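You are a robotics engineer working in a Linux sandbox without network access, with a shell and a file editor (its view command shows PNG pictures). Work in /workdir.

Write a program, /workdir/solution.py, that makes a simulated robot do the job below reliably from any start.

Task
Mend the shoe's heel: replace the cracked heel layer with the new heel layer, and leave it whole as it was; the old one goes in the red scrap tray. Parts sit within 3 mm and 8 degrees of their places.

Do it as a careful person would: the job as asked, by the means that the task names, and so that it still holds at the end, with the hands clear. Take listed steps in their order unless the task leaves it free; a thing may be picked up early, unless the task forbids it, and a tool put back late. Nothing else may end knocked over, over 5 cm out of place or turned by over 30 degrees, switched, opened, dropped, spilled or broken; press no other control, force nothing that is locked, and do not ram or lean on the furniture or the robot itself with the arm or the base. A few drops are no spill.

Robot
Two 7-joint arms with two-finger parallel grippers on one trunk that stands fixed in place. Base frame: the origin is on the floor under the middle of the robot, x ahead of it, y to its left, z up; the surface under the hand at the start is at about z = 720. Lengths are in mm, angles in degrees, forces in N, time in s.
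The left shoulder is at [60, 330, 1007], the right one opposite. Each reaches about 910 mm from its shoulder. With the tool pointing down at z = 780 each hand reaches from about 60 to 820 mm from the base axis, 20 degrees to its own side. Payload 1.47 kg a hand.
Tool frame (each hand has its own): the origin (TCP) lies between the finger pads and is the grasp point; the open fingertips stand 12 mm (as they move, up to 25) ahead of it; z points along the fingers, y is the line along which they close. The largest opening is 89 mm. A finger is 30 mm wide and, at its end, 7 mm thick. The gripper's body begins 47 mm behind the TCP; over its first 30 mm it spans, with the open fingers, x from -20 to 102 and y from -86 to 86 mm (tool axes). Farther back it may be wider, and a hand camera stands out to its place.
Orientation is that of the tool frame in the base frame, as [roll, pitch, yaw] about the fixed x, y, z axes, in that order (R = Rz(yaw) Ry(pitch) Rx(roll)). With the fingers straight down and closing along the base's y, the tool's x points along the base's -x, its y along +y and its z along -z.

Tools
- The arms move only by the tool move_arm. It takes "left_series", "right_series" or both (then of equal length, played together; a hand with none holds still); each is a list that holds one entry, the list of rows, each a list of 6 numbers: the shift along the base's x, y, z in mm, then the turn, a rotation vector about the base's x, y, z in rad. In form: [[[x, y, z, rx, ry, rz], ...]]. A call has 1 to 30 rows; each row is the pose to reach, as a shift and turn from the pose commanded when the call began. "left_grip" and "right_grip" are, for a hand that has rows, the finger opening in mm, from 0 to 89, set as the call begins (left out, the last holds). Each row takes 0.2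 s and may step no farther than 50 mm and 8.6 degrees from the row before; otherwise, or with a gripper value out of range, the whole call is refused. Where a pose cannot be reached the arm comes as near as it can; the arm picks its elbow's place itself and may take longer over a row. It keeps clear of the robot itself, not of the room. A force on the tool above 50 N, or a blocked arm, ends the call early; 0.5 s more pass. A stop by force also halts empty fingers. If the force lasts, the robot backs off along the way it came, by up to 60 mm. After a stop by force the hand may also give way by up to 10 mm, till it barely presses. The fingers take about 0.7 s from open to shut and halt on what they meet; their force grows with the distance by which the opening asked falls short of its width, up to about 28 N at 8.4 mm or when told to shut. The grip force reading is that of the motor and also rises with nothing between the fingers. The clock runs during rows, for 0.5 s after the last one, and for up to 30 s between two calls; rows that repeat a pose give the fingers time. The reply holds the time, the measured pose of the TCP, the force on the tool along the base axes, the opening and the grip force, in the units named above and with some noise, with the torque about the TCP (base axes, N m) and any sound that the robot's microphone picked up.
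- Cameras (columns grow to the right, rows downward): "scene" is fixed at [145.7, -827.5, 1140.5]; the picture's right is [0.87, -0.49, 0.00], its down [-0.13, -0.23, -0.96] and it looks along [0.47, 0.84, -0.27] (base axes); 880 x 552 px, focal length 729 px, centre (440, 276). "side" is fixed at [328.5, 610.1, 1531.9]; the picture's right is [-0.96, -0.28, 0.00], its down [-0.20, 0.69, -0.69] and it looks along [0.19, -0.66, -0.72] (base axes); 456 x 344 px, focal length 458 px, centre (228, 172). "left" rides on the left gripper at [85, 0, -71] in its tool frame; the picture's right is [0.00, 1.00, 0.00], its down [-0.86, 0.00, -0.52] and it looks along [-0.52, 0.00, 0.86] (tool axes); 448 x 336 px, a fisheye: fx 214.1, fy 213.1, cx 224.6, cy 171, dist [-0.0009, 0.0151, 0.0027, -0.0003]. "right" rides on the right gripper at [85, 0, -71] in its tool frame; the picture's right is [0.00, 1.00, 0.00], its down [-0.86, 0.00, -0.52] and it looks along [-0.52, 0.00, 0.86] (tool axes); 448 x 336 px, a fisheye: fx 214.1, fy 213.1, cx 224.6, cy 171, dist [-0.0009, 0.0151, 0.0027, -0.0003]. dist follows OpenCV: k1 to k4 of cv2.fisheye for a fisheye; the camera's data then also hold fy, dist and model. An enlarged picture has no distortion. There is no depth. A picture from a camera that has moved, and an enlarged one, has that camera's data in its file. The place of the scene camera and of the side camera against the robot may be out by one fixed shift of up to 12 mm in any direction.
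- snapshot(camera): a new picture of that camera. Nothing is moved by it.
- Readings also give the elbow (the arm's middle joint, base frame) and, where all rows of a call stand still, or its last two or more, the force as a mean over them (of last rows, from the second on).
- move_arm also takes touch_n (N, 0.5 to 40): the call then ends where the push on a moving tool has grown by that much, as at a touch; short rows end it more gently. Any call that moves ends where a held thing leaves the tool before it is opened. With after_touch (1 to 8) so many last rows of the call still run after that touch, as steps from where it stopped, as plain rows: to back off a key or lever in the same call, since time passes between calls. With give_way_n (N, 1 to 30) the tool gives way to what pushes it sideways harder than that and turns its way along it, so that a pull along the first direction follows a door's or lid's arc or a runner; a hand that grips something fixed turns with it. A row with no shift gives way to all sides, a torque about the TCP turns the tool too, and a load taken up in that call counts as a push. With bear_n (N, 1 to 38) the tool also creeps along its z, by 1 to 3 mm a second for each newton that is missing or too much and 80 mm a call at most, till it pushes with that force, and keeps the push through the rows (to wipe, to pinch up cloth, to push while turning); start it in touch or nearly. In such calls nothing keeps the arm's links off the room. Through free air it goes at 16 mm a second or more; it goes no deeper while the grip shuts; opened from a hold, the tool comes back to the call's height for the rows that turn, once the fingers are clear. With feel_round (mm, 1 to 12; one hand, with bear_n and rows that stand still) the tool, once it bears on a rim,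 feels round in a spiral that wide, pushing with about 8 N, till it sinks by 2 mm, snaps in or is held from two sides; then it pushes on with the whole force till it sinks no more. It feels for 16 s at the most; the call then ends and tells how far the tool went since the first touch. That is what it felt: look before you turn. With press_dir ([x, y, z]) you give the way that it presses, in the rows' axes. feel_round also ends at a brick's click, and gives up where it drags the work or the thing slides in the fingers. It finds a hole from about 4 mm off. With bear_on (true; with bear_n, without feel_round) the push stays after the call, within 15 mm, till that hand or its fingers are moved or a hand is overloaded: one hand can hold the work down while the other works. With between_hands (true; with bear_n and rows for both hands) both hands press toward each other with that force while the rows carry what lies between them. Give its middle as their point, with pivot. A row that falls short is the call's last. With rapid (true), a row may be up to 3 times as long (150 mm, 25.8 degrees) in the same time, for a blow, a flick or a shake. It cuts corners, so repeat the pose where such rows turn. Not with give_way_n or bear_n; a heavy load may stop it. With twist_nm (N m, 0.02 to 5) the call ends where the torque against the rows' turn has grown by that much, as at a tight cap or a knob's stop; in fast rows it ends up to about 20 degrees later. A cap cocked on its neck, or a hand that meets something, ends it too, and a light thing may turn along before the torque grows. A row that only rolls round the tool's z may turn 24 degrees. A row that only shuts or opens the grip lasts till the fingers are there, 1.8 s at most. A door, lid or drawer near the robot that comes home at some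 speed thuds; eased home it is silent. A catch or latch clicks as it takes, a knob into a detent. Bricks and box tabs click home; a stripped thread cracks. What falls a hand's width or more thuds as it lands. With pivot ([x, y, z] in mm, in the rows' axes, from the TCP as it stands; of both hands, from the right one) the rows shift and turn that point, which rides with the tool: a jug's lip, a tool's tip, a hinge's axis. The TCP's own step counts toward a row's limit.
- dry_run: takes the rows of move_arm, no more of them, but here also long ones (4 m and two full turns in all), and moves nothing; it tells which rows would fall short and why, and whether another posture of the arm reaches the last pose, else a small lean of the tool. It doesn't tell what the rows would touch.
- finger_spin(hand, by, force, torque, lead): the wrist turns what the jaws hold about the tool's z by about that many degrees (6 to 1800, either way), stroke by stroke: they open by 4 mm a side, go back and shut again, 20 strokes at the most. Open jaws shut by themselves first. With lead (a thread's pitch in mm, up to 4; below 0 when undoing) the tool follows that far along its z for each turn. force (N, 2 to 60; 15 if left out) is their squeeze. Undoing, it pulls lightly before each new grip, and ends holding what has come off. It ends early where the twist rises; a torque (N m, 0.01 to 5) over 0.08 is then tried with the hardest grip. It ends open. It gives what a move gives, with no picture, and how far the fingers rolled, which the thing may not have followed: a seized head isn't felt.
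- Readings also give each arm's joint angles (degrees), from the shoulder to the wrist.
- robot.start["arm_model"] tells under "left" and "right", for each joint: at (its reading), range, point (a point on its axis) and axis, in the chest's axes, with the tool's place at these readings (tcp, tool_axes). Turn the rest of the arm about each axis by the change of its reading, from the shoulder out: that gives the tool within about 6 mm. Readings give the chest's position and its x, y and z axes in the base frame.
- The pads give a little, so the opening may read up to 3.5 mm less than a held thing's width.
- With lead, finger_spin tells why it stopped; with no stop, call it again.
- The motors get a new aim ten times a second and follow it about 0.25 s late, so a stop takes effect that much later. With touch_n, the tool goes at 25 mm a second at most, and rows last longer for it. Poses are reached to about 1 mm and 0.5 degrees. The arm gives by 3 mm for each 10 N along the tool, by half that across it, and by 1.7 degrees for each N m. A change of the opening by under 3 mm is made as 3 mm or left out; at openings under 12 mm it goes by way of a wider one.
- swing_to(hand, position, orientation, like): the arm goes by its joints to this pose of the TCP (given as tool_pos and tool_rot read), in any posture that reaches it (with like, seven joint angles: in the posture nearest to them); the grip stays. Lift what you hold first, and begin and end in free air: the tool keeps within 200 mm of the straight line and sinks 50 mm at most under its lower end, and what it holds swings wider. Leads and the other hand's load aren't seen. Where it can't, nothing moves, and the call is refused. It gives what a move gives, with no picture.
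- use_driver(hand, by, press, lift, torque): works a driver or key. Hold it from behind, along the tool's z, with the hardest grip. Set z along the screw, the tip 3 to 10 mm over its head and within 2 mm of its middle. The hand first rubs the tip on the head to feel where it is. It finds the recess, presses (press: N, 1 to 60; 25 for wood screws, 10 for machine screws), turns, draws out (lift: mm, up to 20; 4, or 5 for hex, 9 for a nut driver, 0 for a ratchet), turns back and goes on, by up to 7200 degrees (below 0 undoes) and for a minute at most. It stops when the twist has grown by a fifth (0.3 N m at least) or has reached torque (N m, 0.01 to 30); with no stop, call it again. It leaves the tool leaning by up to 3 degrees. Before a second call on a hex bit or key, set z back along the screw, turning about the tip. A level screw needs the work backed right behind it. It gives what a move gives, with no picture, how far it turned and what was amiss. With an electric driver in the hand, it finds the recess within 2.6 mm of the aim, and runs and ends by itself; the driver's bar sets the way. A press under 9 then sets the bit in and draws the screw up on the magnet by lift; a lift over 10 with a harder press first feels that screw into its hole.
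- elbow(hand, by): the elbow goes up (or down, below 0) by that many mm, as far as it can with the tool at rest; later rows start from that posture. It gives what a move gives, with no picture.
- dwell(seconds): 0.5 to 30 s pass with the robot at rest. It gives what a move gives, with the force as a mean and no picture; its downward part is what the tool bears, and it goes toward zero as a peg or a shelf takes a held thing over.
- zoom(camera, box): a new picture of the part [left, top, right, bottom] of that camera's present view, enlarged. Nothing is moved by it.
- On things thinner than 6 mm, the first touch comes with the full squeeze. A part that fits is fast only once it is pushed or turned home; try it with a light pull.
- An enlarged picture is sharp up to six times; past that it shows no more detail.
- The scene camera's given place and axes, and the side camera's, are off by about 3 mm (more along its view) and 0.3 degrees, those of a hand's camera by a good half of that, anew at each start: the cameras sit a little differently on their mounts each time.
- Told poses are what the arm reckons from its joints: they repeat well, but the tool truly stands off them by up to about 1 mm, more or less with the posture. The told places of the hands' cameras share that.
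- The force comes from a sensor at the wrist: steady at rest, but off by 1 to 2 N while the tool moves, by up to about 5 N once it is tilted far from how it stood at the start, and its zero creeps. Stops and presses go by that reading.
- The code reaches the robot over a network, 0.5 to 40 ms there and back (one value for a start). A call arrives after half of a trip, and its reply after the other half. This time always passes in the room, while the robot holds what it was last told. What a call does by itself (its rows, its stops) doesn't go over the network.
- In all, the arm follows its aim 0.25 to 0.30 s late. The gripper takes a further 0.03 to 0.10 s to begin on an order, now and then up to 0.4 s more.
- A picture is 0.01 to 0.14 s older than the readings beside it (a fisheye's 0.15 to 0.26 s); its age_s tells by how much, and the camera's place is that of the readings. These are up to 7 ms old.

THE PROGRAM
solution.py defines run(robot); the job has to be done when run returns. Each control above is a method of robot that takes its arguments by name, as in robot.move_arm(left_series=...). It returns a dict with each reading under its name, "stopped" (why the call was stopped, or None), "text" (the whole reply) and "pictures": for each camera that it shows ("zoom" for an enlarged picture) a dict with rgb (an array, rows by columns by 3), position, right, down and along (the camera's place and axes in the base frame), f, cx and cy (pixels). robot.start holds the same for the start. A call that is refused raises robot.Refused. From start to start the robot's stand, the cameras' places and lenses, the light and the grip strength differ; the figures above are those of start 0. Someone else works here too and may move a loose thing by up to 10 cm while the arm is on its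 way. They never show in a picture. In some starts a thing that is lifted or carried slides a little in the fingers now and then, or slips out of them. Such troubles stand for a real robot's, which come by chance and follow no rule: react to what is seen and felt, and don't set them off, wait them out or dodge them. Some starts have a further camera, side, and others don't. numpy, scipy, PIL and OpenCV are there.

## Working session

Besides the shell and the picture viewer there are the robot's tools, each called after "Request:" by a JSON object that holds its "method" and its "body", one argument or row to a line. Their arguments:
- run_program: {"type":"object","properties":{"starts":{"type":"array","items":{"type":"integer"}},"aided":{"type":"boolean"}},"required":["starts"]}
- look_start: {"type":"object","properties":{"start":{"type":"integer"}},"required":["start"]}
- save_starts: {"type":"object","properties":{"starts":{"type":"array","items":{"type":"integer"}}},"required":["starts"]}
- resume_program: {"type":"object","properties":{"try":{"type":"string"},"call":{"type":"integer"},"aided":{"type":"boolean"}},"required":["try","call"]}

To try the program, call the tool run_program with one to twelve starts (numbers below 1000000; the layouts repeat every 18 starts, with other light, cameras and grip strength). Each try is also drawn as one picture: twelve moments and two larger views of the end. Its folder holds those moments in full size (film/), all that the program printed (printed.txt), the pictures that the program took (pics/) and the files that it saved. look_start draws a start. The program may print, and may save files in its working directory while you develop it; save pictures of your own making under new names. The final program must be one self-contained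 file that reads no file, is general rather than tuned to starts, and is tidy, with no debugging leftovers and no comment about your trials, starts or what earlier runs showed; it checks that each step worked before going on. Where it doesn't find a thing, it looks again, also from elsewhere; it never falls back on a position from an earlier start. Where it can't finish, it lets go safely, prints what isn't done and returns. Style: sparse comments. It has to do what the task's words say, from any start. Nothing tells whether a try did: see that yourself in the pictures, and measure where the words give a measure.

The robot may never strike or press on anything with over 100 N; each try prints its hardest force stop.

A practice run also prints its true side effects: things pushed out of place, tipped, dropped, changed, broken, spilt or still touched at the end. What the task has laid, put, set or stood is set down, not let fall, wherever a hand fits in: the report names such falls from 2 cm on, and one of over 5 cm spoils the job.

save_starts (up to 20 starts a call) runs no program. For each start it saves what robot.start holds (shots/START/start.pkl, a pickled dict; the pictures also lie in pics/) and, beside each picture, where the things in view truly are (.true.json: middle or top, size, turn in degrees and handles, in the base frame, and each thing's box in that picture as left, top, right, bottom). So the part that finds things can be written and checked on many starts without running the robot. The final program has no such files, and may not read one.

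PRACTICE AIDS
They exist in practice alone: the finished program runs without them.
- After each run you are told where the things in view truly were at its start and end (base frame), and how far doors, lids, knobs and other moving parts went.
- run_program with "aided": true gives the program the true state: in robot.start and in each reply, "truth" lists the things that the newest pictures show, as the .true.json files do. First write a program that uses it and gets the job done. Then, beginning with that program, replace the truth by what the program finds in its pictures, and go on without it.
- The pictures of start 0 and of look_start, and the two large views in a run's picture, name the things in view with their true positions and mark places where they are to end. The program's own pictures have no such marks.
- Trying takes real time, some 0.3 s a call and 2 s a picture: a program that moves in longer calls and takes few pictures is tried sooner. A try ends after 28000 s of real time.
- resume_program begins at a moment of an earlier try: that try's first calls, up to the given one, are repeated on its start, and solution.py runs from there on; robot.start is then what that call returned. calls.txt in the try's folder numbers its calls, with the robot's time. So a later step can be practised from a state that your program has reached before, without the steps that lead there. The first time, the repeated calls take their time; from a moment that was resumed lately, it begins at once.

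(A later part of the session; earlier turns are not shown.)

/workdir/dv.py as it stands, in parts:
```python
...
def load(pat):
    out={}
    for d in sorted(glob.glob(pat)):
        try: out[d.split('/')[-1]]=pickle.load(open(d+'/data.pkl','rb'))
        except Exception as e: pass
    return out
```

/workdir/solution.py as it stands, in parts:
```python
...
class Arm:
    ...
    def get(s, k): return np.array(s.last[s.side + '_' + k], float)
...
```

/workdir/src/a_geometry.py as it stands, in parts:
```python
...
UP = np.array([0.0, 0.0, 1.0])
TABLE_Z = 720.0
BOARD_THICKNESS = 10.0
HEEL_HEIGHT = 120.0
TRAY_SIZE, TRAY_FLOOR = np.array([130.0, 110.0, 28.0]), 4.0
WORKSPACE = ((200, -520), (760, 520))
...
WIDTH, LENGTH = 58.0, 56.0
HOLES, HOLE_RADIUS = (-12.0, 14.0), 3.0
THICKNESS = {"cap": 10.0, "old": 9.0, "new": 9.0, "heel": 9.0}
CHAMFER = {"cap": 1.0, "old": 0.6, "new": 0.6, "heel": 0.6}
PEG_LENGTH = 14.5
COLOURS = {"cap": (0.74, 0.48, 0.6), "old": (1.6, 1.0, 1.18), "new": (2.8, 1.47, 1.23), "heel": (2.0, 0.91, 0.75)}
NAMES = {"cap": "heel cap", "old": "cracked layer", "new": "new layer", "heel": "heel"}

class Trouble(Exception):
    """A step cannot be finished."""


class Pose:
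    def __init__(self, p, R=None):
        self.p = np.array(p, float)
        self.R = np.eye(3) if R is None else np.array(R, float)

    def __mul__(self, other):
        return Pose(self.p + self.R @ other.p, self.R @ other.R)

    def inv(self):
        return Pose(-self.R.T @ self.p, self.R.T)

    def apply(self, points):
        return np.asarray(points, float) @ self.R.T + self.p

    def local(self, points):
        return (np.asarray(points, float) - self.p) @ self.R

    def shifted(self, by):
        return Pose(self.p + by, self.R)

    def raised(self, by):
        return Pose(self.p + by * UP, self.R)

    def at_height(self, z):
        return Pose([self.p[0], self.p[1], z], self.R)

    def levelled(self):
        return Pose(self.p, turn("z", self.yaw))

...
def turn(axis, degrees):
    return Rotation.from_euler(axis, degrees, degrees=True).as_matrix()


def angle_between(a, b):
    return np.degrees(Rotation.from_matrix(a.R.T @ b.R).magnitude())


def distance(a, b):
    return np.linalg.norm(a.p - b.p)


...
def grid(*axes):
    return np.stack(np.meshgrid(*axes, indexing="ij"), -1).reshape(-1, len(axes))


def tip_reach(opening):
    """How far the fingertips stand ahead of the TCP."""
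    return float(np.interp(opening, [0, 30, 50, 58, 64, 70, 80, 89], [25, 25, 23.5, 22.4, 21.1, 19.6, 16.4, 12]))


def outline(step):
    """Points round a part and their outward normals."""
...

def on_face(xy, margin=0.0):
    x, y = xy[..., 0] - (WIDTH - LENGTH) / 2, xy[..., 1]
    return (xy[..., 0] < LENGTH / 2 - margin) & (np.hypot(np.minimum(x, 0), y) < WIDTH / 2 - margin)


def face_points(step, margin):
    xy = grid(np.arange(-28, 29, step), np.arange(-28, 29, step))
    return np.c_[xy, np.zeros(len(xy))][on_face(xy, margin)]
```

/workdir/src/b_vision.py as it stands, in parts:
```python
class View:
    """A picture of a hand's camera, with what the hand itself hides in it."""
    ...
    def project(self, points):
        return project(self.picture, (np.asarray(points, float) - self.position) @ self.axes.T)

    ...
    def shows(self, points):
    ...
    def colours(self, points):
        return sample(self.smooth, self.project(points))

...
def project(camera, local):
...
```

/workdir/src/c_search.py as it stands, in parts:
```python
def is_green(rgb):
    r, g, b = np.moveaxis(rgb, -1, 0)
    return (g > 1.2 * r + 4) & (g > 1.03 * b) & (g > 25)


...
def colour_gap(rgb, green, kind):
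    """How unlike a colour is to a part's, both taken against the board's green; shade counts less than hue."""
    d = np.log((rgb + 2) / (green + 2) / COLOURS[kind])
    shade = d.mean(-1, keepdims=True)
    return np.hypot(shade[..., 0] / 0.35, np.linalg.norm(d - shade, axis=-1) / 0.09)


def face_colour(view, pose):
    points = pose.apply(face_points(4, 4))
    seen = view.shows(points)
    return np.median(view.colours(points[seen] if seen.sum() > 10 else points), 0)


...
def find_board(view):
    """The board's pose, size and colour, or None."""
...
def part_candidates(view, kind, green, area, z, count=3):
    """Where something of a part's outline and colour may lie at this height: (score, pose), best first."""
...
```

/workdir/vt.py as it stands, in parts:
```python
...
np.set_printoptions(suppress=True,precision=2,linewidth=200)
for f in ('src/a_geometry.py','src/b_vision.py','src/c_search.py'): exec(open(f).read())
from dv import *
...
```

```bash
cd /workdir && python3 - <<'E'
s=open('src/a_geometry.py').read()
s=s.replace('''class Pose:''','''class Setback(Exception):
    """A step went wrong and may be tried again."""


class Pose:''')
s=s.replace('''    def at_height(''','''    def backed(self, by):
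        return Pose(self.p - by * self.R[:, 2], self.R)

    def at_height(''')
s=s.replace('''def angle_between(''','''def pointing_down(p, yaw, lean=0.0):
    return Pose(p, turn("z", yaw) @ turn("y", 180 + lean))


def angle_between(''')
s=s.replace('''def tip_reach(''','''def box_gap(points, low, high):
    return np.maximum(np.subtract(low, points), np.subtract(points, high)).max(-1)


def tip_reach(''')
i=s.index('def on_face(');j=s.index('def face_points(')
s=s[:i]+'''def outline_gap(points):
    """How far points (in a part's frame) lie outside its outline."""
    x, y = points[..., 0], points[..., 1]
    return np.maximum(x - LENGTH / 2, np.hypot(np.minimum(x - (WIDTH - LENGTH) / 2, 0), y) - WIDTH / 2)


def face_points(step, margin):
    points = grid(np.arange(-28, 29, step), np.arange(-28, 29, step), [0.0])
    return points[outline_gap(points) < -margin]
'''
s=s.replace('''HOLES, HOLE_RADIUS = (-12.0, 14.0), 3.0
''','')
s=s.replace('''

class Trouble''','''
OPEN, GRIP = 68.0, 45.0
HOVER = 60.0
SIDE_GIVE = 0.15  # mm that the arm gives to each N across the tool
GOOD_FIT = 0.66
TRIES = 8


class Trouble''',1)
open('src/a_geometry.py','w').write(s)
E
cat > src/d_hand.py <<'E'


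class Hand:
    """One arm with its gripper and camera."""

    def __init__(self, robot, side):
        self.robot, self.side, self.reply = robot, side, robot.start
        self.sign = 1 if side == "left" else -1
        self.wrist_middle = 155.0 if side == "left" else -145.0
        self.lens = robot.start["pictures"][side]
        axes = np.array([self.lens[k] for k in ("right", "down", "along")], float)
        self.mount = self.pose.inv() * Pose(self.lens["position"], axes.T)
        self.offset = np.zeros(3)
        self.calibrated = False
        self.held = self.load = None

    def read(self, name):
        return np.array(self.reply[f"{self.side}_{name}"], float)

    @property
    def pose(self):
        return Pose(self.read("tool_pos"), turn("xyz", self.read("tool_rot")))

    @property
    def opening(self):
        return float(self.read("grip_width"))

    @property
    def force(self):
        return self.read("ft_force")

    def heard(self, sound):
        return any(line.startswith("heard") and sound in line for line in self.reply["text"].splitlines())

    def grips(self):
        return WIDTH - 7 < self.opening < WIDTH + 3 and self.read("grip_force") > 8

    def heading(self, pose):
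        """The tool's turn about the vertical, counted the way that the wrist can wind."""
        yaw = (pose * pointing_down(np.zeros(3), 0)).yaw
        return self.wrist_middle + (yaw - self.wrist_middle + 180) % 360 - 180

    def path(self, goals, pace, turn_pace=8.0):
        poses = [self.pose]
        for goal in goals:
            ends = []
            for pose in (poses[-1], goal):
                heading = self.heading(pose)
                lean = Rotation.from_matrix(turn("z", -heading) @ pose.R @ turn("y", 180)).as_rotvec(degrees=True)
                ends.append(np.r_[pose.p, heading, lean])
            way = ends[1] - ends[0]
            count = max(np.linalg.norm(way[:3]) / pace, (abs(way[3]) + np.linalg.norm(way[4:])) / turn_pace, 1)
            for v in np.linspace(*ends, int(np.ceil(count)) + 1)[1:]:
                lean = Rotation.from_rotvec(v[4:], degrees=True).as_matrix()
                poses.append(Pose(v[:3], turn("z", v[3]) @ lean @ turn("y", 180)))
        return poses

    def series(self, rows):
        return {f"{self.side}_series": [[[float(v) for v in row] for row in rows]]}

    def play(self, rows, grip=None, touch=None):
        """Returns whether the rows ended at a touch."""
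        options = {} if touch is None else {"touch_n": touch}
        if grip is not None:
            options[f"{self.side}_grip"] = float(grip)
        self.reply = self.robot.move_arm(**self.series(rows), **options)
        stopped = self.reply["stopped"] or ""
        if self.held and ("left the tool" in stopped or not self.grips()):
            self.held = self.load = None
            raise Setback("it slipped out of the fingers")
        if stopped and touch is None:
            raise Setback("the arm was stopped")
        return bool(stopped)

    def move(self, *goals, pace=35.0, grip=None, touch=None):
        """Returns whether it ended at a touch."""
        poses = self.path(goals, pace)
        for first in range(0, len(poses) - 1, 20):
            rows = [row_between(poses[first], pose) for pose in poses[first + 1:first + 21]]
            if first + 21 >= len(poses):
                rows += rows[-1:] * 2
            if self.play(rows, grip, touch):
                return True
        if distance(self.pose, goals[-1]) > 8 or angle_between(self.pose, goals[-1]) > 4:
            raise Setback("the arm fell short")
        return False

    def nudge(self, shift=(0, 0, 0), grip=None):
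        """A step from the pose last commanded, for use in contact."""
        self.play([[*shift, 0, 0, 0]] * 3, grip)

    def reaches(self, *goals):
        if any(abs(self.heading(goal) - self.wrist_middle) > 160 for goal in goals):
            return False
        poses = self.path(goals, 400.0, 100.0)
        rows = [row_between(poses[0], pose) for pose in poses[1:]]
        return "fall short" not in self.robot.dry_run(**self.series(rows))["text"]

    def look(self, points=None):
        """The whole picture, or an enlarged one of these points; None if they are out of sight."""
        if points is None:
            picture = self.robot.snapshot(camera=self.side)["pictures"][self.side]
        else:
            q = project(self.lens, (self.pose * self.mount).local(points))
            low, high = (np.clip(v, 0, self.lens["rgb"].shape[1::-1]) for v in (q.min(0), q.max(0)))
            if (high - low < 16).any():
                return None
            picture = self.robot.zoom(camera=self.side, box=[int(v) for v in (*low, *high)])["pictures"]["zoom"]
        return View(picture, self.pose, self.opening, self.offset, self.load)


def row_between(start, end):
    return [*(end.p - start.p), *Rotation.from_matrix(end.R @ start.R.T).as_rotvec()]


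def gripper_points():
    """Points of the open gripper (tool frame), and the room that each needs."""
    tip, half = tip_reach(WIDTH), OPEN / 2
    boxes = (([-15, half, tip - 20], [15, half + 8, tip]),
             ([-15, half, tip - 46], [15, half + 15, tip - 20]),
             ([-12, half, -45], [12, half + 32, tip - 46]),
             ([-12, 30, -85], [12, 86, -45]),
             ([-30, 0, -160], [30, 56, -47]),
             ([-58, 0, -130], [-30, 20, -90]),
             ([30, 0, -115], [102, 14, -58]),
             ([-40, 0, -250], [40, 40, -160]))
    points = np.vstack([grid(*[np.linspace(a, b, int((b - a) / 12) + 2) for a, b in zip(*box)]) for box in boxes])
    points = np.vstack([points, points * [1, -1, 1]])
    return points, np.clip((tip - points[:, 2]) / 4, 0.5, 6)


def grip_options(kind):
    """Tool poses in the frame of a part that lies flat, the plainest first."""
    options = []
    for lean in (0, 18, -18, 32, -32, 46):
        for spin, cost in ((0, 0), (180, 1.5), (90, 2), (270, 2)):
            for x in (4, 14, 23) if spin in (0, 180) else (0,):
                pads = Pose([-15 * np.sign(lean), 0, tip_reach(WIDTH)])
                grip = pointing_down([x, 0, 2.2 - THICKNESS[kind]], spin, lean) * pads.inv()
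                options.append((cost + abs(lean) / 6 + x / 15, grip))
    return [grip for _, grip in sorted(options, key=lambda o: o[0])]
E
cat > src/e_bench.py <<'E'


class Bench:
    """What is known of the things on the table. The heel's frame lies in its bare top, x toward the toe."""

    def __init__(self):
        self.board = self.board_size = self.green = self.heel = self.tray = None
        self.floor = TABLE_Z + BOARD_THICKNESS
        self.stack = ["old", "cap"]
        self.loose = {}
        self.gripper, self.room = gripper_points()

    @property
    def stack_height(self):
        return sum(THICKNESS[kind] for kind in self.stack)

    @property
    def top_kind(self):
        return self.stack[-1] if self.stack else "heel"

    @property
    def top(self):
        return self.heel.raised(self.stack_height)

    @property
    def safe_z(self):
        return self.floor + HEEL_HEIGHT + 40

    def area(self, margin):
        corners = self.board.apply(grid([-0.5, 0.5], [-0.5, 0.5], [0]) * [*self.board_size, 0])[:, :2]
        return corners.min(0) - margin, corners.max(0) + margin

    def over_heel(self, part):
        x, y, z = self.heel.local(part.p)
        return np.hypot(x, y) < 30 and z > 0

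    def in_tray(self, part):
        rim = self.tray.local(part.apply(outline(6.0)[0]))
        return (box_gap(rim, [*-TRAY_SIZE[:2] / 2, 0], [*TRAY_SIZE[:2] / 2, TRAY_SIZE[2] - 4]) < 2).all()

    def gaps(self, points, without):
        """How far points are from everything but one part."""
        gaps = [points[:, 2] - self.floor,
                np.maximum(self.area(80)[1][0] - points[:, 0], points[:, 2] - self.floor - 120)]
        p = self.heel.local(points)
        z = p[:, 2]
        gaps += [box_gap(p, *box) for box in SHOE_BOXES]
        gaps.append(np.maximum((np.hypot((p[:, 0] - 44) / 88, p[:, 1] / 66) - 1) * 70, z + HEEL_HEIGHT - 9))
        height = sum(THICKNESS[kind] for kind in self.stack if kind != without)
        gaps.append(np.maximum(outline_gap(p), np.maximum(z - height, -30 - z)))
        if self.tray is not None:
            p = self.tray.local(points)
            rim = (abs(p[:, :2]) - TRAY_SIZE[:2] / 2).max(1)
            gaps.append(np.maximum(abs(rim + 2) - 2, p[:, 2] - TRAY_SIZE[2]))
        for kind, part in self.loose.items():
            if kind != without:
                p = part.local(points)
                gaps.append(np.maximum(outline_gap(p), np.maximum(p[:, 2], -THICKNESS[kind] - p[:, 2])))
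        return np.min(gaps, 0)

    def fits(self, tool, kind, spare=0.0):
        """Whether the gripper has room at a pose and on its way there."""
        above = tool.backed(HOVER)
        poses = [tool, tool.backed(HOVER / 3), tool.backed(HOVER * 2 / 3), above, above.raised(40), above.raised(80)]
        room = self.room + spare * (self.room > 3)
        return all((self.gaps(pose.apply(self.gripper), kind) > room).all() for pose in poses)

    def clear_height(self, tool):
        """The TCP's height at which a tool so turned passes over everything."""
        return tool.p[2] + self.safe_z - tool.apply(self.gripper)[:, 2].min()

    def detour(self, start, goal):
        """Points that lead a load past the shoe rather than over it."""
        a, b = self.heel.local(start.p), self.heel.local(goal.p)
        if max(a[0], b[0]) < 45 or np.hypot(*(a - b)[:2]) < 80:
            return []
        side = 115 * np.sign(self.heel.local(np.zeros(3))[1])
        return [self.heel.apply([min(end[0], 230), side, 0]) for end in (a, b) if end[1] / side < 0.9]

    def free_spots(self, kind, side):
        """Places on the board for a part, well clear of all else, the handiest first."""
        low, high = self.area(-40)
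        spots = grid(*[np.arange(a, b, 10.0) for a, b in zip(low, high)], [self.floor + THICKNESS[kind]])
        ring = outline(12.0)[0] * 1.8
        spots = [spot for spot in spots if self.gaps(spot + ring - 5 * UP, kind).min() > 0]
        handy = self.heel.p + [-100, 100 * side, 0]
        return sorted(spots, key=lambda spot: np.linalg.norm(spot - handy))
E
python3 - <<'E'
s=open('/workdir/src/a_geometry.py').read()
s=s.replace('''TRAY_SIZE,''','''SHOE_BOXES = (([-34, -38, -92], [75, 38, -22]), ([75, -45, -72], [135, 45, -18]), ([135, -48, -55], [222, 48, -14]),
              ([18, -20, -120], [76, 20, -90]), ([-15, -3, 0], [17, 3, 5]))
TRAY_SIZE,''',1)
open('/workdir/src/a_geometry.py','w').write(s)
E
cat > src/f_job.py <<'E'


class Mending:
    def __init__(self, robot):
        self.hands = [Hand(robot, "left"), Hand(robot, "right")]
        self.bench = Bench()
        self.hand = self.hands[0]
        self.lost_at = None
        self.cap_touch = None

    # Moving about

    def use(self, hand):
        for other in self.hands:
            if other is not hand:
                self.rest(other)
        self.hand = hand
        return hand

    def hand_for(self, point):
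        return self.use(self.hands[0 if point[1] > -40 else 1])

    def rest(self, hand):
        pose = pointing_down([370, 390 * hand.sign, self.bench.safe_z + 70], -90)
        if distance(hand.pose, pose) > 20:
            self.travel(hand, pose)

    def way_to(self, hand, start, goal):
        z = max(map(self.bench.clear_height, (start, goal)))
        way = [start.at_height(z)] if start.p[2] < z else []
        if hand.held:
            way += [Pose([x, y, z], start.R) for x, y, _ in self.bench.detour(start, goal)]
        return way + [goal.at_height(max(z, goal.p[2]))]

    def travel(self, hand, goal):
        way = self.way_to(hand, hand.pose, goal)
        if np.linalg.norm((goal.p - hand.pose.p)[:2]) > 15 or angle_between(hand.pose, goal) > 10:
            hand.move(*way, grip=None if hand.held else OPEN)
        self.approach(hand, goal)

    def approach(self, hand, goal):
        low = goal.p[2] < min(hand.pose.p[2], self.bench.clear_height(goal))
        if distance(hand.pose, goal) > 1 or angle_between(hand.pose, goal) > 1:
            if hand.move(goal, touch=5.0 if low else None):
                raise Setback("something is in the way")

    def can_reach(self, hand, *tools):
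        way, start = [], hand.pose
        for tool in tools:
            way += self.way_to(hand, start, tool.backed(HOVER)) + [tool]
            start = tool
        return hand.reaches(*way)

    # Looking

    def views(self, near=None):
        """Whole pictures from more and more places, first round a point; yields the hand and its view."""
        bench = self.bench
        if near is None:
            for hand in self.hands:
                yield hand, hand.look()
        middle = np.mean(WORKSPACE, 0) if bench.board is None else bench.board.p[:2]
        points = ([] if near is None else [near[:2]]) + [middle + [0, y] for y in (170, -170, 0)]
        for shifts in (((-60, 0), (0, -40), (100, 0)), ((-130, -60), (40, 70), (140, -70))):
            for point in points:
                for shift in shifts:
                    pose = pointing_down([*(point + shift), bench.safe_z + 100], -90)
                    hand = self.hand_for(pose.p)
                    if hand.reaches(*self.way_to(hand, hand.pose, pose)):
                        self.travel(hand, pose)
                        yield hand, hand.look()

    def calibrate(self, hand):
        """Finds where the hand's camera truly sits, from its own fingers against a plain ground."""
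        if hand.calibrated:
            return
        found = []
        for x, y in ((-30, 280), (-60, 350), (-10, 240), (-70, 300), (-40, 400), (-90, 200)):
            place = self.bench.board.p + [x, 150 + y * hand.sign, 0]
            self.travel(hand, pointing_down(place, -90).at_height(self.bench.safe_z + 25))
            offset = camera_offset(hand.look(hand.pose.apply(grid([-22, 22], [-48, 48], [-20, 28]))))
            if offset is not None:
                like = [other for other in found if np.linalg.norm(other - offset) < 0.8]
                found = like + [offset] if like else found + [offset]
                if like:
                    break
        if not found:
            raise Trouble(f"the {hand.side} camera does not show its fingers clearly")
        hand.offset, hand.calibrated = np.median(found, 0), True

    def inspect(self, hand, kind, guess, aside=8.0, deep=5.0, yaw=6.0, may_tilt=False):
        """The pose of a part that lies near a guess, or None."""
        reach = WIDTH / 2 + aside + 8
        view = hand.look(guess.apply(grid([-reach, reach], [-reach, reach], [-THICKNESS[kind], 0])))
        if view is None:
            return None
        pose, agreement = fit_part(view, kind, guess, aside, deep, yaw)
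        if may_tilt:
            for start, bounds in ((pose, (2, 2, 2, 4, 4)), (guess, (min(aside, 8), max(deep, 8), 8, 30, 30))):
                if agreement < 0.85:
                    tilted, better = fit_part(view, kind, start, *bounds)
                    if better > agreement + 0.06:
                        pose, agreement = tilted, better
        colour = face_colour(view, pose)
        gaps = {k: colour_gap(colour, self.bench.green, k) for k in COLOURS}
        if agreement < GOOD_FIT or gaps[kind] > min(3.5, min(gaps.values()) + 1):
            return None
        return pose if pose.tilt > 3 else pose.levelled()

    def search(self, kind, heights, near=None, may_tilt=False):
        """Looks from place after place for a part whose face lies at about one of these heights."""
        bench = self.bench
        others = [pose for k, pose in bench.loose.items() if k != kind]
        if bench.heel is not None and kind != bench.top_kind:
            others.append(bench.top)
        for hand, view in self.views(near):
            found = [c for z in heights for c in part_candidates(view, kind, bench.green, bench.area(70), z)]
            for score, guess in sorted(found, key=lambda c: -c[0])[:4]:
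                pose = self.inspect(hand, kind, guess, 8, 22, 8, may_tilt) if score > 0.3 else None
                if pose is not None and all(distance(pose, other) > 6 for other in others):
                    return pose
        raise Trouble(f"the {NAMES[kind]} was not found")

    def find_heel(self):
        bench = self.bench
        z = bench.floor + HEEL_HEIGHT
        near = None if bench.heel is None else bench.heel.p
        bench.heel = self.search(bench.top_kind, [z + bench.stack_height], near).levelled().at_height(z)

    def measure_heel(self, hand):
        """Takes the heel's place anew from the face on top of it."""
        bench = self.bench
        top = self.inspect(hand, bench.top_kind, bench.top, aside=10 if self.cap_touch else 14)
        if top is None or (self.cap_touch and abs(top.p[2] - bench.top.p[2]) > 4):
            return False
        if self.cap_touch:
            ray = top.p - (hand.pose * hand.mount).p
            top = top.shifted(ray / ray[2] * (bench.top.p[2] - top.p[2]))
        bench.heel = top.levelled().raised(-bench.stack_height)
        return True

    def hover_over_heel(self, hand):
        for _ in range(4):
            tool = self.bench.top * (grip_options("cap")[0] if hand.load is None else hand.load.inv())
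            tool = tool.raised(HOVER) if hand.load is None else tool.raised(HOVER + 25) * Pose([-14, 0, 0])
            self.travel(hand, tool)
            if self.measure_heel(hand):
                return
            if hand.held:
                raise Setback("the heel is not where it was")
            self.find_heel()
            self.use(hand)
        raise Trouble("the heel cannot be made out")

    def find_tray(self):
        for _, view in self.views():
            self.bench.tray = find_tray(view, self.bench.area(150), self.bench.floor)
            if self.bench.tray is not None:
                return
        raise Trouble("the scrap tray was not found")

    def locate(self, kind):
        bench = self.bench
        if kind in bench.stack:
            return bench.top
        if kind not in bench.loose:
            heights = bench.floor + THICKNESS[kind] + np.array([5, HEEL_HEIGHT - 12, HEEL_HEIGHT + 12])
            fell = self.lost_at is not None
            bench.loose[kind] = self.search(kind, heights if fell else heights[:1], self.lost_at, may_tilt=fell)
        return bench.loose[kind]

    def measure_load(self, hand):
        """Finds how the part sits in the fingers."""
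        reach = WIDTH / 2 + 14
        guess = hand.pose * hand.load
        view = hand.look(guess.apply(grid([-reach, reach], [-reach, reach], [-12, 0])))
        view.load = None
        across = abs(hand.load.R[1, 1]) > 0.7
        squeeze = [1, min(hand.opening / WIDTH, 1), 1] if across else [min(hand.opening / LENGTH, 1), 1, 1]
        for aside, deep, swing in ((4, 3, 5), (12, 8, 30)):
            tilts = (swing, 2) if across else (2, swing)
            pose, agreement = fit_part(view, hand.held, guess, aside, deep, 3, *tilts, squeeze)
            if agreement > GOOD_FIT:
                hand.load = hand.pose.inv() * pose
                return True
        return False

    def touch_cap(self, hand):
        """Brings the shut fingertips down on the cap's middle; returns the height of its face."""
        tool = self.bench.top * pointing_down([1, 0, tip_reach(0)], 0)
        hand.nudge(grip=0)
        self.approach(hand, tool.raised(14))
        if not hand.move(tool.raised(-10), pace=1.5, touch=2.5):
            raise Setback("the fingers did not meet the cap")
        return hand.pose.p[2] - tip_reach(0)

    # Handling

    def choose_grip(self, kind, part, goals):
        """A hand and a grip for the part, and whether they also serve at one of its goals."""
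        bench = self.bench
        grips = [grip for grip in grip_options(kind) if bench.fits(part * grip, kind)]
        middle = np.mean([pose.p[1] for pose in [part] + goals[:1]])
        hands = self.hands if middle > -20 else self.hands[::-1]
        for direct in (True, False):
            for hand in hands:
                for grip in grips:
                    tools = [part * grip]
                    if direct and goals:
                        goal = self.choose_goal(hand, kind, grip.inv(), goals)
                        if goal is None:
                            continue
                        tools.append(goal * grip)
                    if self.can_reach(self.use(hand), *tools):
                        return hand, grip, direct
        raise Trouble(f"the {NAMES[kind]} lies where no hand can take it")

    def choose_goal(self, hand, kind, load, goals):
        for goal in goals:
            tool = goal * load.inv()
            if self.bench.over_heel(goal) and tool.tilt < 170:
                continue
            if abs(hand.heading(tool) - hand.wrist_middle) < 160 and self.bench.fits(tool, kind):
                return goal
        return None

    def pick_up(self, hand, kind, grip):
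        bench = self.bench
        self.calibrate(hand)
        if kind in bench.stack:
            self.hover_over_heel(hand)
            part = bench.top
        else:
            part = bench.loose[kind]
            self.travel(hand, (part * grip).backed(HOVER))
            self.lost_at = bench.loose.pop(kind).p
            part = self.inspect(hand, kind, part, aside=10, deep=8, may_tilt=True)
            if part is None:
                raise Setback("it is not where it was")
            bench.loose[kind] = part
        tool = part * grip
        if not bench.fits(tool, kind):
            raise Setback("the fingers have no room there")
        self.approach(hand, tool.backed(22))
        if hand.move(tool, pace=4, touch=4.0):
            if distance(hand.pose, tool) > 4:
                raise Setback("the fingers met something")
            hand.nudge(-1.5 * tool.R[:, 2])
        else:
            hand.nudge()
        at_rest = hand.force
        hand.nudge(grip=GRIP)
        if not hand.grips():
            raise Setback("the fingers missed it")
        hand.held, hand.load = kind, hand.pose.inv() * part
        hand.load.p[1] = 0.0
        bench.loose.pop(kind, None)
        if kind in bench.stack:
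            bench.stack.remove(kind)
        if bench.over_heel(part):
            self.ease_off(hand, at_rest)
        hand.move(tool.backed(20 if bench.over_heel(part) else HOVER), pace=8)

    def ease_off(self, hand, at_rest):
        """Pulls straight up, step by step, giving way to side forces so that the shoe stays put."""
        z = hand.pose.p[2]
        for step in range(24):
            force = hand.force - at_rest
            if hand.pose.p[2] > z + 3 and force[2] > -3:
                return
            if force[2] < -42 or hand.pose.p[2] > z + 8:
                break
            hand.nudge([*(SIDE_GIVE * force[:2]), 2.0 if step else 0.0])
        hand.nudge([0, 0, -2.0 * step + 2])
        self.let_go(hand)
        raise Setback("it did not come off")

    def let_go(self, hand):
        part = hand.pose * hand.load
        hand.held = hand.load = None
        hand.nudge(grip=OPEN)
        hand.move(hand.pose.backed(HOVER), pace=12)
        return part

    def set_down(self, hand, goal):
        kind, tool = hand.held, goal * hand.load.inv()
        self.travel(hand, tool.backed(HOVER))
        self.measure_load(hand)
        tool = goal * hand.load.inv()
        self.approach(hand, tool.raised(10))
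        if not hand.move(tool.raised(-8), pace=2, touch=3.0) or hand.pose.p[2] > tool.p[2] + 6:
            raise Setback("it did not come to rest on the ground")
        self.let_go(hand)
        self.lost_at = goal.p
        part = self.inspect(hand, kind, goal, aside=10, may_tilt=True)
        if part is None:
            raise Setback("it is not seen where it was set down")
        self.bench.loose[kind] = part

    def set_aside(self, hand):
        bench, kind = self.bench, hand.held
        refused = []
        for spot in bench.free_spots(kind, hand.sign):
            if any(np.linalg.norm(spot - other) < 40 for other in refused):
                continue
            goals = [Pose(spot, turn("z", bench.heel.yaw + spin)) for spin in (0, 180, 90, 270)]
            goal = self.choose_goal(hand, kind, hand.load, goals)
            if goal is None or not bench.fits(goals[0] * grip_options(kind)[0], kind, spare=8):
                continue
            tool = goal * hand.load.inv()
            if self.can_reach(hand, tool):
                self.travel(hand, tool.at_height(bench.clear_height(tool)))
                view = hand.look()
                ground = goal.at_height(bench.floor).apply(face_points(3, 0) * 1.25)
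                seen = view.shows(ground)
                if (~is_green(view.colours(ground)) & seen).mean() < 0.03:
                    return self.set_down(hand, goal)
            refused.append(spot)
        raise Trouble("no free place was found on the board")

    def tray_goals(self):
        tray = self.bench.tray.raised(TRAY_FLOOR + THICKNESS["old"])
        yaws = tray.yaw + np.array([90, 270, 0, 180])
        return [Pose(tray.p, turn("z", yaw)) for yaw in sorted(yaws, key=lambda yaw: np.sin(np.radians(yaw)))]

    def scrap(self, hand):
        bench = self.bench
        for shift in ((0, 0, 40), (-30, 0, 80), (30, 0, 120), (-60, 0, 120)):
            goal = self.choose_goal(hand, hand.held, hand.load, self.tray_goals())
            if goal is None:
                break
            tool = goal * hand.load.inv()
            tool = tool.at_height(bench.clear_height(tool) + shift[2]) * Pose([shift[0] - 30, 0, 0])
            self.travel(hand, tool)
            tray = find_tray(hand.look(), bench.area(150), bench.floor)
            if tray is not None:
                moved, bench.tray = distance(tray, bench.tray), tray
                goal = self.choose_goal(hand, hand.held, hand.load, self.tray_goals())
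                if moved < 25 and goal is not None:
                    self.set_down(hand, goal)
                    if not bench.in_tray(bench.loose["old"]):
                        raise Setback("it does not lie in the tray")
                    return
        self.set_aside(hand)
        self.find_tray()
        raise Setback("the tray was not where it had been")

    def seat_goals(self, kind):
        return [self.bench.top.raised(THICKNESS[kind])]

    def fit_on(self, hand):
        """Lowers the held part over the pegs; where it stands on their tips, it tries again close by."""
        bench, kind = self.bench, hand.held
        if not self.measure_load(hand):
            raise Setback("its seat in the fingers is unclear")
        self.hover_over_heel(hand)
        seat, pegs = self.seat_goals(kind)[0], PEG_LENGTH - bench.stack_height
        self.approach(hand, (seat * hand.load.inv()).raised(pegs + 12))
        for x, y in SEAT_TRIES:
            if not self.measure_load(hand) or (seat * hand.load.inv()).tilt < 168:
                raise Setback("it has shifted in the fingers")
            tool = seat * Pose([x, y, 0]) * hand.load.inv()
            hand.move(tool.raised(pegs + 5), pace=4)
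            hand.move(tool.raised(-4), pace=1.5, touch=3.0)
            if hand.pose.p[2] - tool.p[2] < max(pegs / 3, 3.2):
                break
            hand.move(hand.pose.at_height(tool.p[2] + pegs + 6), pace=4)
        else:
            raise Setback("it does not go over the pegs")
        self.let_go(hand)
        bench.stack.append(kind)
        if not self.measure_heel(hand):
            self.lost_at = bench.top.p
            bench.stack.pop()
            raise Setback("it does not sit on the heel")
        if kind == "cap":
            self.press_cap(hand)

    def press_cap(self, hand):
        self.touch_cap(hand)
        hand.nudge([0, 0, 3])
        at_rest, depth, snapped = hand.force, 0.0, False
        while depth < 30:
            force = hand.force - at_rest
            if force[2] > (18 if snapped else 42):
                break
            step = 2.0 if force[2] < 34 else 1.0
            hand.nudge([*(SIDE_GIVE * force[:2]), -step])
            depth += step
            snapped |= hand.heard("snap")
        hand.nudge([0, 0, depth + 5])
        proud = self.touch_cap(hand) - self.cap_touch
        hand.move(hand.pose.raised(30))
        if proud > (1.5 if snapped else 0.6):
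            raise Setback("it did not snap home")

    def transfer(self, kind, goals, put):
        for _ in range(TRIES):
            try:
                hand, grip, direct = self.choose_grip(kind, self.locate(kind), goals())
                self.pick_up(hand, kind, grip)
                if direct:
                    return put(hand)
                self.set_aside(hand)
            except Setback as why:
                print(f"{NAMES[kind]}: {why}; trying again")
                self.recover(kind)
        raise Trouble(f"the {NAMES[kind]} could not be placed")

    def recover(self, kind):
        hand = self.hand
        self.lost_at = hand.pose.p
        try:
            if hand.held:
                self.set_aside(hand)
            else:
                if hand.opening < OPEN - 4 and hand.grips():
                    hand.nudge(grip=OPEN)
                hand.move(hand.pose.backed(30), pace=10)
        except Setback:
            self.lost_at = hand.pose.p

    # The job

    def survey(self):
        bench = self.bench
        for _, view in self.views():
            board = find_board(view)
            if board is not None:
                bench.board, bench.board_size, bench.green = board
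                break
        else:
            raise Trouble("the work board was not found")
        self.find_heel()
        self.find_tray()
        self.locate("new")
        hand = self.hand_for(bench.heel.p)
        self.calibrate(hand)
        self.hover_over_heel(hand)
        self.cap_touch = self.touch_cap(hand)
        bench.heel = bench.heel.at_height(self.cap_touch - bench.stack_height)
        bench.floor = bench.heel.p[2] - HEEL_HEIGHT
        hand.move(hand.pose.raised(30))
        hand.nudge(grip=OPEN)

    def steps(self):
        return [("find the shoe, the tray and the new layer", self.survey),
                ("take the cap off", lambda: self.transfer("cap", list, self.set_aside)),
                ("put the cracked layer in the scrap tray", lambda: self.transfer("old", self.tray_goals, self.scrap)),
                ("fit the new layer", lambda: self.transfer("new", lambda: self.seat_goals("new"), self.fit_on)),
                ("press the cap home", lambda: self.transfer("cap", lambda: self.seat_goals("cap"), self.fit_on))]


def run(robot):
    job = Mending(robot)
    steps = job.steps()
    try:
        while steps:
            steps[0][1]()
            steps.pop(0)
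        print("The heel is mended.")
    except (Trouble, Setback, robot.Refused) as why:
        print(f"Stopped: {why}. Not done: " + "; ".join(name for name, _ in steps) + ".")
    for hand in job.hands:
        job.rest(hand)
E
python3 - <<'E'
s=open('/workdir/src/a_geometry.py').read()
s=s.replace('''TRIES = 8
''','''TRIES = 8
SEAT_TRIES = ((0, 0), (1.3, 0), (-1.3, 0), (0, 1.3), (0, -1.3), (2.4, 0), (-2.4, 0), (1.4, 1.4), (-1.4, -1.4),
              (1.4, -1.4), (-1.4, 1.4))
''')
open('/workdir/src/a_geometry.py','w').write(s)
E
cat > dev.py <<'E'


# ---- development harness (never part of the final file) ----
import pickle, builtins, time as _time, traceback
np.set_printoptions(suppress=True, precision=1, linewidth=200)
_log = open('log.txt', 'w'); _T = {}; _data = []; _state = {}
def log(*a): builtins.print(*a, file=_log, flush=True)
def print(*a): builtins.print(*a); log('PRINT', *a)
_TN = {'cap': 'black rubber heel cap', 'old': 'cracked heel layer', 'new': 'new heel layer', 'heel': 'brown shoe on its stand'}
class Spy:
    def __init__(s, r): s.r = r; s.start = r.start; s.Refused = r.Refused; s.n = 0; s.t = 0; s.upd(r.start)
    def upd(s, rep):
        for t in rep.get('truth', []): _T[t['name']] = t
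    def __getattr__(s, k):
        def f(**kw):
            rep = getattr(s.r, k)(**kw); s.n += 1; s.upd(rep); s.t = rep.get('time', s.t)
            if k == 'dry_run' and 'short' in rep['text']: log('   dry', rep['text'][:150])
            if k == 'move_arm':
                side = 'left' if 'left_series' in kw else 'right'
                h = [l for l in rep['text'].split('\n') if l.startswith('heard')]
                if VERBOSE or h or rep['stopped']:
                    log(f'   #{s.n} t{s.t} {side[0]}', np.array(rep[side + '_tool_pos']), 'F', np.array(rep[side + '_ft_force']), 'w', rep[side + '_grip_width'], rep[side + '_grip_force'], h, (rep['stopped'] or '')[:75])
            return rep
        return f
def _truth(kind):
    t = _T.get(_TN[kind])
    if t is None: return None
    if kind == 'heel':
        a = np.radians(t['yaw']); return np.array([t['centre'][0] - 87.6 * np.cos(a), t['centre'][1] - 87.6 * np.sin(a), 850]), t['yaw'], t['tilt']
    return np.array(t['centre']) + [0, 0, 5], t['yaw'], t['tilt']
_fit = fit_part
def fit_part(view, kind, guess, *a, **k):
    t0 = _time.process_time(); pose, ag = _fit(view, kind, guess, *a, **k); t = _truth(kind)
    g = _state['job'].bench.green
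    col = face_colour(view, pose)
    log(f'  fit {kind} #{_state["spy"].n} ag {ag:.2f}', pose.p, f'yaw {pose.yaw:.1f} tilt {pose.tilt:.1f}', '' if t is None else f'ERR {pose.p - t[0]} {(pose.yaw - t[1] + 180) % 360 - 180:.1f} truetilt {t[2]}', 'gap', np.array([colour_gap(col, g, q) for q in COLOURS]), f'{_time.process_time() - t0:.1f}s')
    if not _data or _data[-1]['view']['picture'] is not view.picture:
        _data.append(dict(n=_state['spy'].n, kind=kind, guess=(guess.p, guess.R), args=a, fit=(pose.p, pose.R), ag=ag, truth=t, green=g, held=_state['job'].hand.held, side=_state['job'].hand.side, offset=_state['job'].hand.offset,
                          view=dict(picture=view.picture, tool=(view.tool.p, view.tool.R), opening=view.opening, position=view.position, load=None if view.load is None else (view.load.p, view.load.R))))
    return pose, ag
_off = camera_offset
def camera_offset(view):
    o = _off(view); log('  offset', None if o is None else np.array2string(o, precision=2))
    _data.append(dict(n=_state['spy'].n, kind='fingers', side=_state['job'].hand.side, view=dict(picture=view.picture, tool=(view.tool.p, view.tool.R), opening=view.opening, position=view.position, load=None)))
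    return o
def _wrap(name):
    f = getattr(Mending, name)
    def g(self, *a, **k):
        _state['job'] = self
        log(name, f'#{_state["spy"].n} t{_state["spy"].t}', *[x.side if isinstance(x, Hand) else x if isinstance(x, str) else x.p if isinstance(x, Pose) else '' for x in a])
        r = f(self, *a, **k)
        if name == 'touch_cap': log('  touch z', round(r, 2))
        return r
    setattr(Mending, name, g)
for _n in ('survey', 'search', 'pick_up', 'set_down', 'set_aside', 'scrap', 'fit_on', 'press_cap', 'touch_cap', 'recover', 'ease_off', 'let_go'): _wrap(_n)
_run = run
def run(robot):
    _state['spy'] = Spy(robot)
    try: _run(_state['spy'])
    except Exception: print(traceback.format_exc())
    finally:
        log('END', _state['spy'].n, _state['spy'].t); pickle.dump(_data, open('data.pkl', 'wb'))
E
cat > build.py <<'E'
import glob,sys
s=''.join(open(f).read() for f in sorted(glob.glob('/workdir/src/*.py')))
if len(sys.argv)>1:
    s+=open('/workdir/dev.py').read()+f"VERBOSE={'v' in sys.argv[1]}\n"
    for f in sys.argv[2:]: s+=open(f).read()
open('/workdir/solution.py','w').write(s); compile(s,'solution.py','exec')
E
python3 build.py v; wc -l solution.py
```

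```text
1213 solution.py
```

Request:
{"method": "run_program", "body": {
  "starts": [0],
  "aided": true
}}

```text
start 0: the program ran to its end; ended at 199 s after 128 calls; force stops 0; side effects: none; picture: runs/012_start0/film.png
truly, at the start (base frame, mm): new heel layer middle [490.0, 201.0, 741.0], turned -82.0 degrees; black rubber heel cap middle [510.0, 68.0, 864.0], turned -90.0 degrees; cracked heel layer middle [510.0, 68.0, 854.0], turned -90.0 degrees; heel scrap top [460.0, -240.0, 734.0], turned -90.0 degrees; brown shoe on its stand middle [510.0, -20.0, 797.0], turned -90.0 degrees; red scrap tray middle [460.0, -240.0, 744.0], turned -90.0 degrees; green work board middle [460.0, 0.0, 728.0], turned -90.0 degrees
truly, at the end (base frame, mm): new heel layer middle [511.0, 68.0, 854.0], turned -90.0 degrees; black rubber heel cap middle [510.0, 68.0, 864.0], turned -89.0 degrees; cracked heel layer middle [460.0, -239.0, 738.0], turned -90.0 degrees; heel scrap top [460.0, -240.0, 734.0], turned -90.0 degrees; red scrap tray middle [460.0, -240.0, 744.0], turned -90.0 degrees; cream brush cup middle [660.0, -370.0, 768.0], turned -90.0 degrees; steel dish for used swabs middle [650.0, -500.0, 729.0], turned -2.0 degrees; brown shoe on its stand middle [510.0, -20.0, 797.0], turned -90.0 degrees
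The heel is mended.
```

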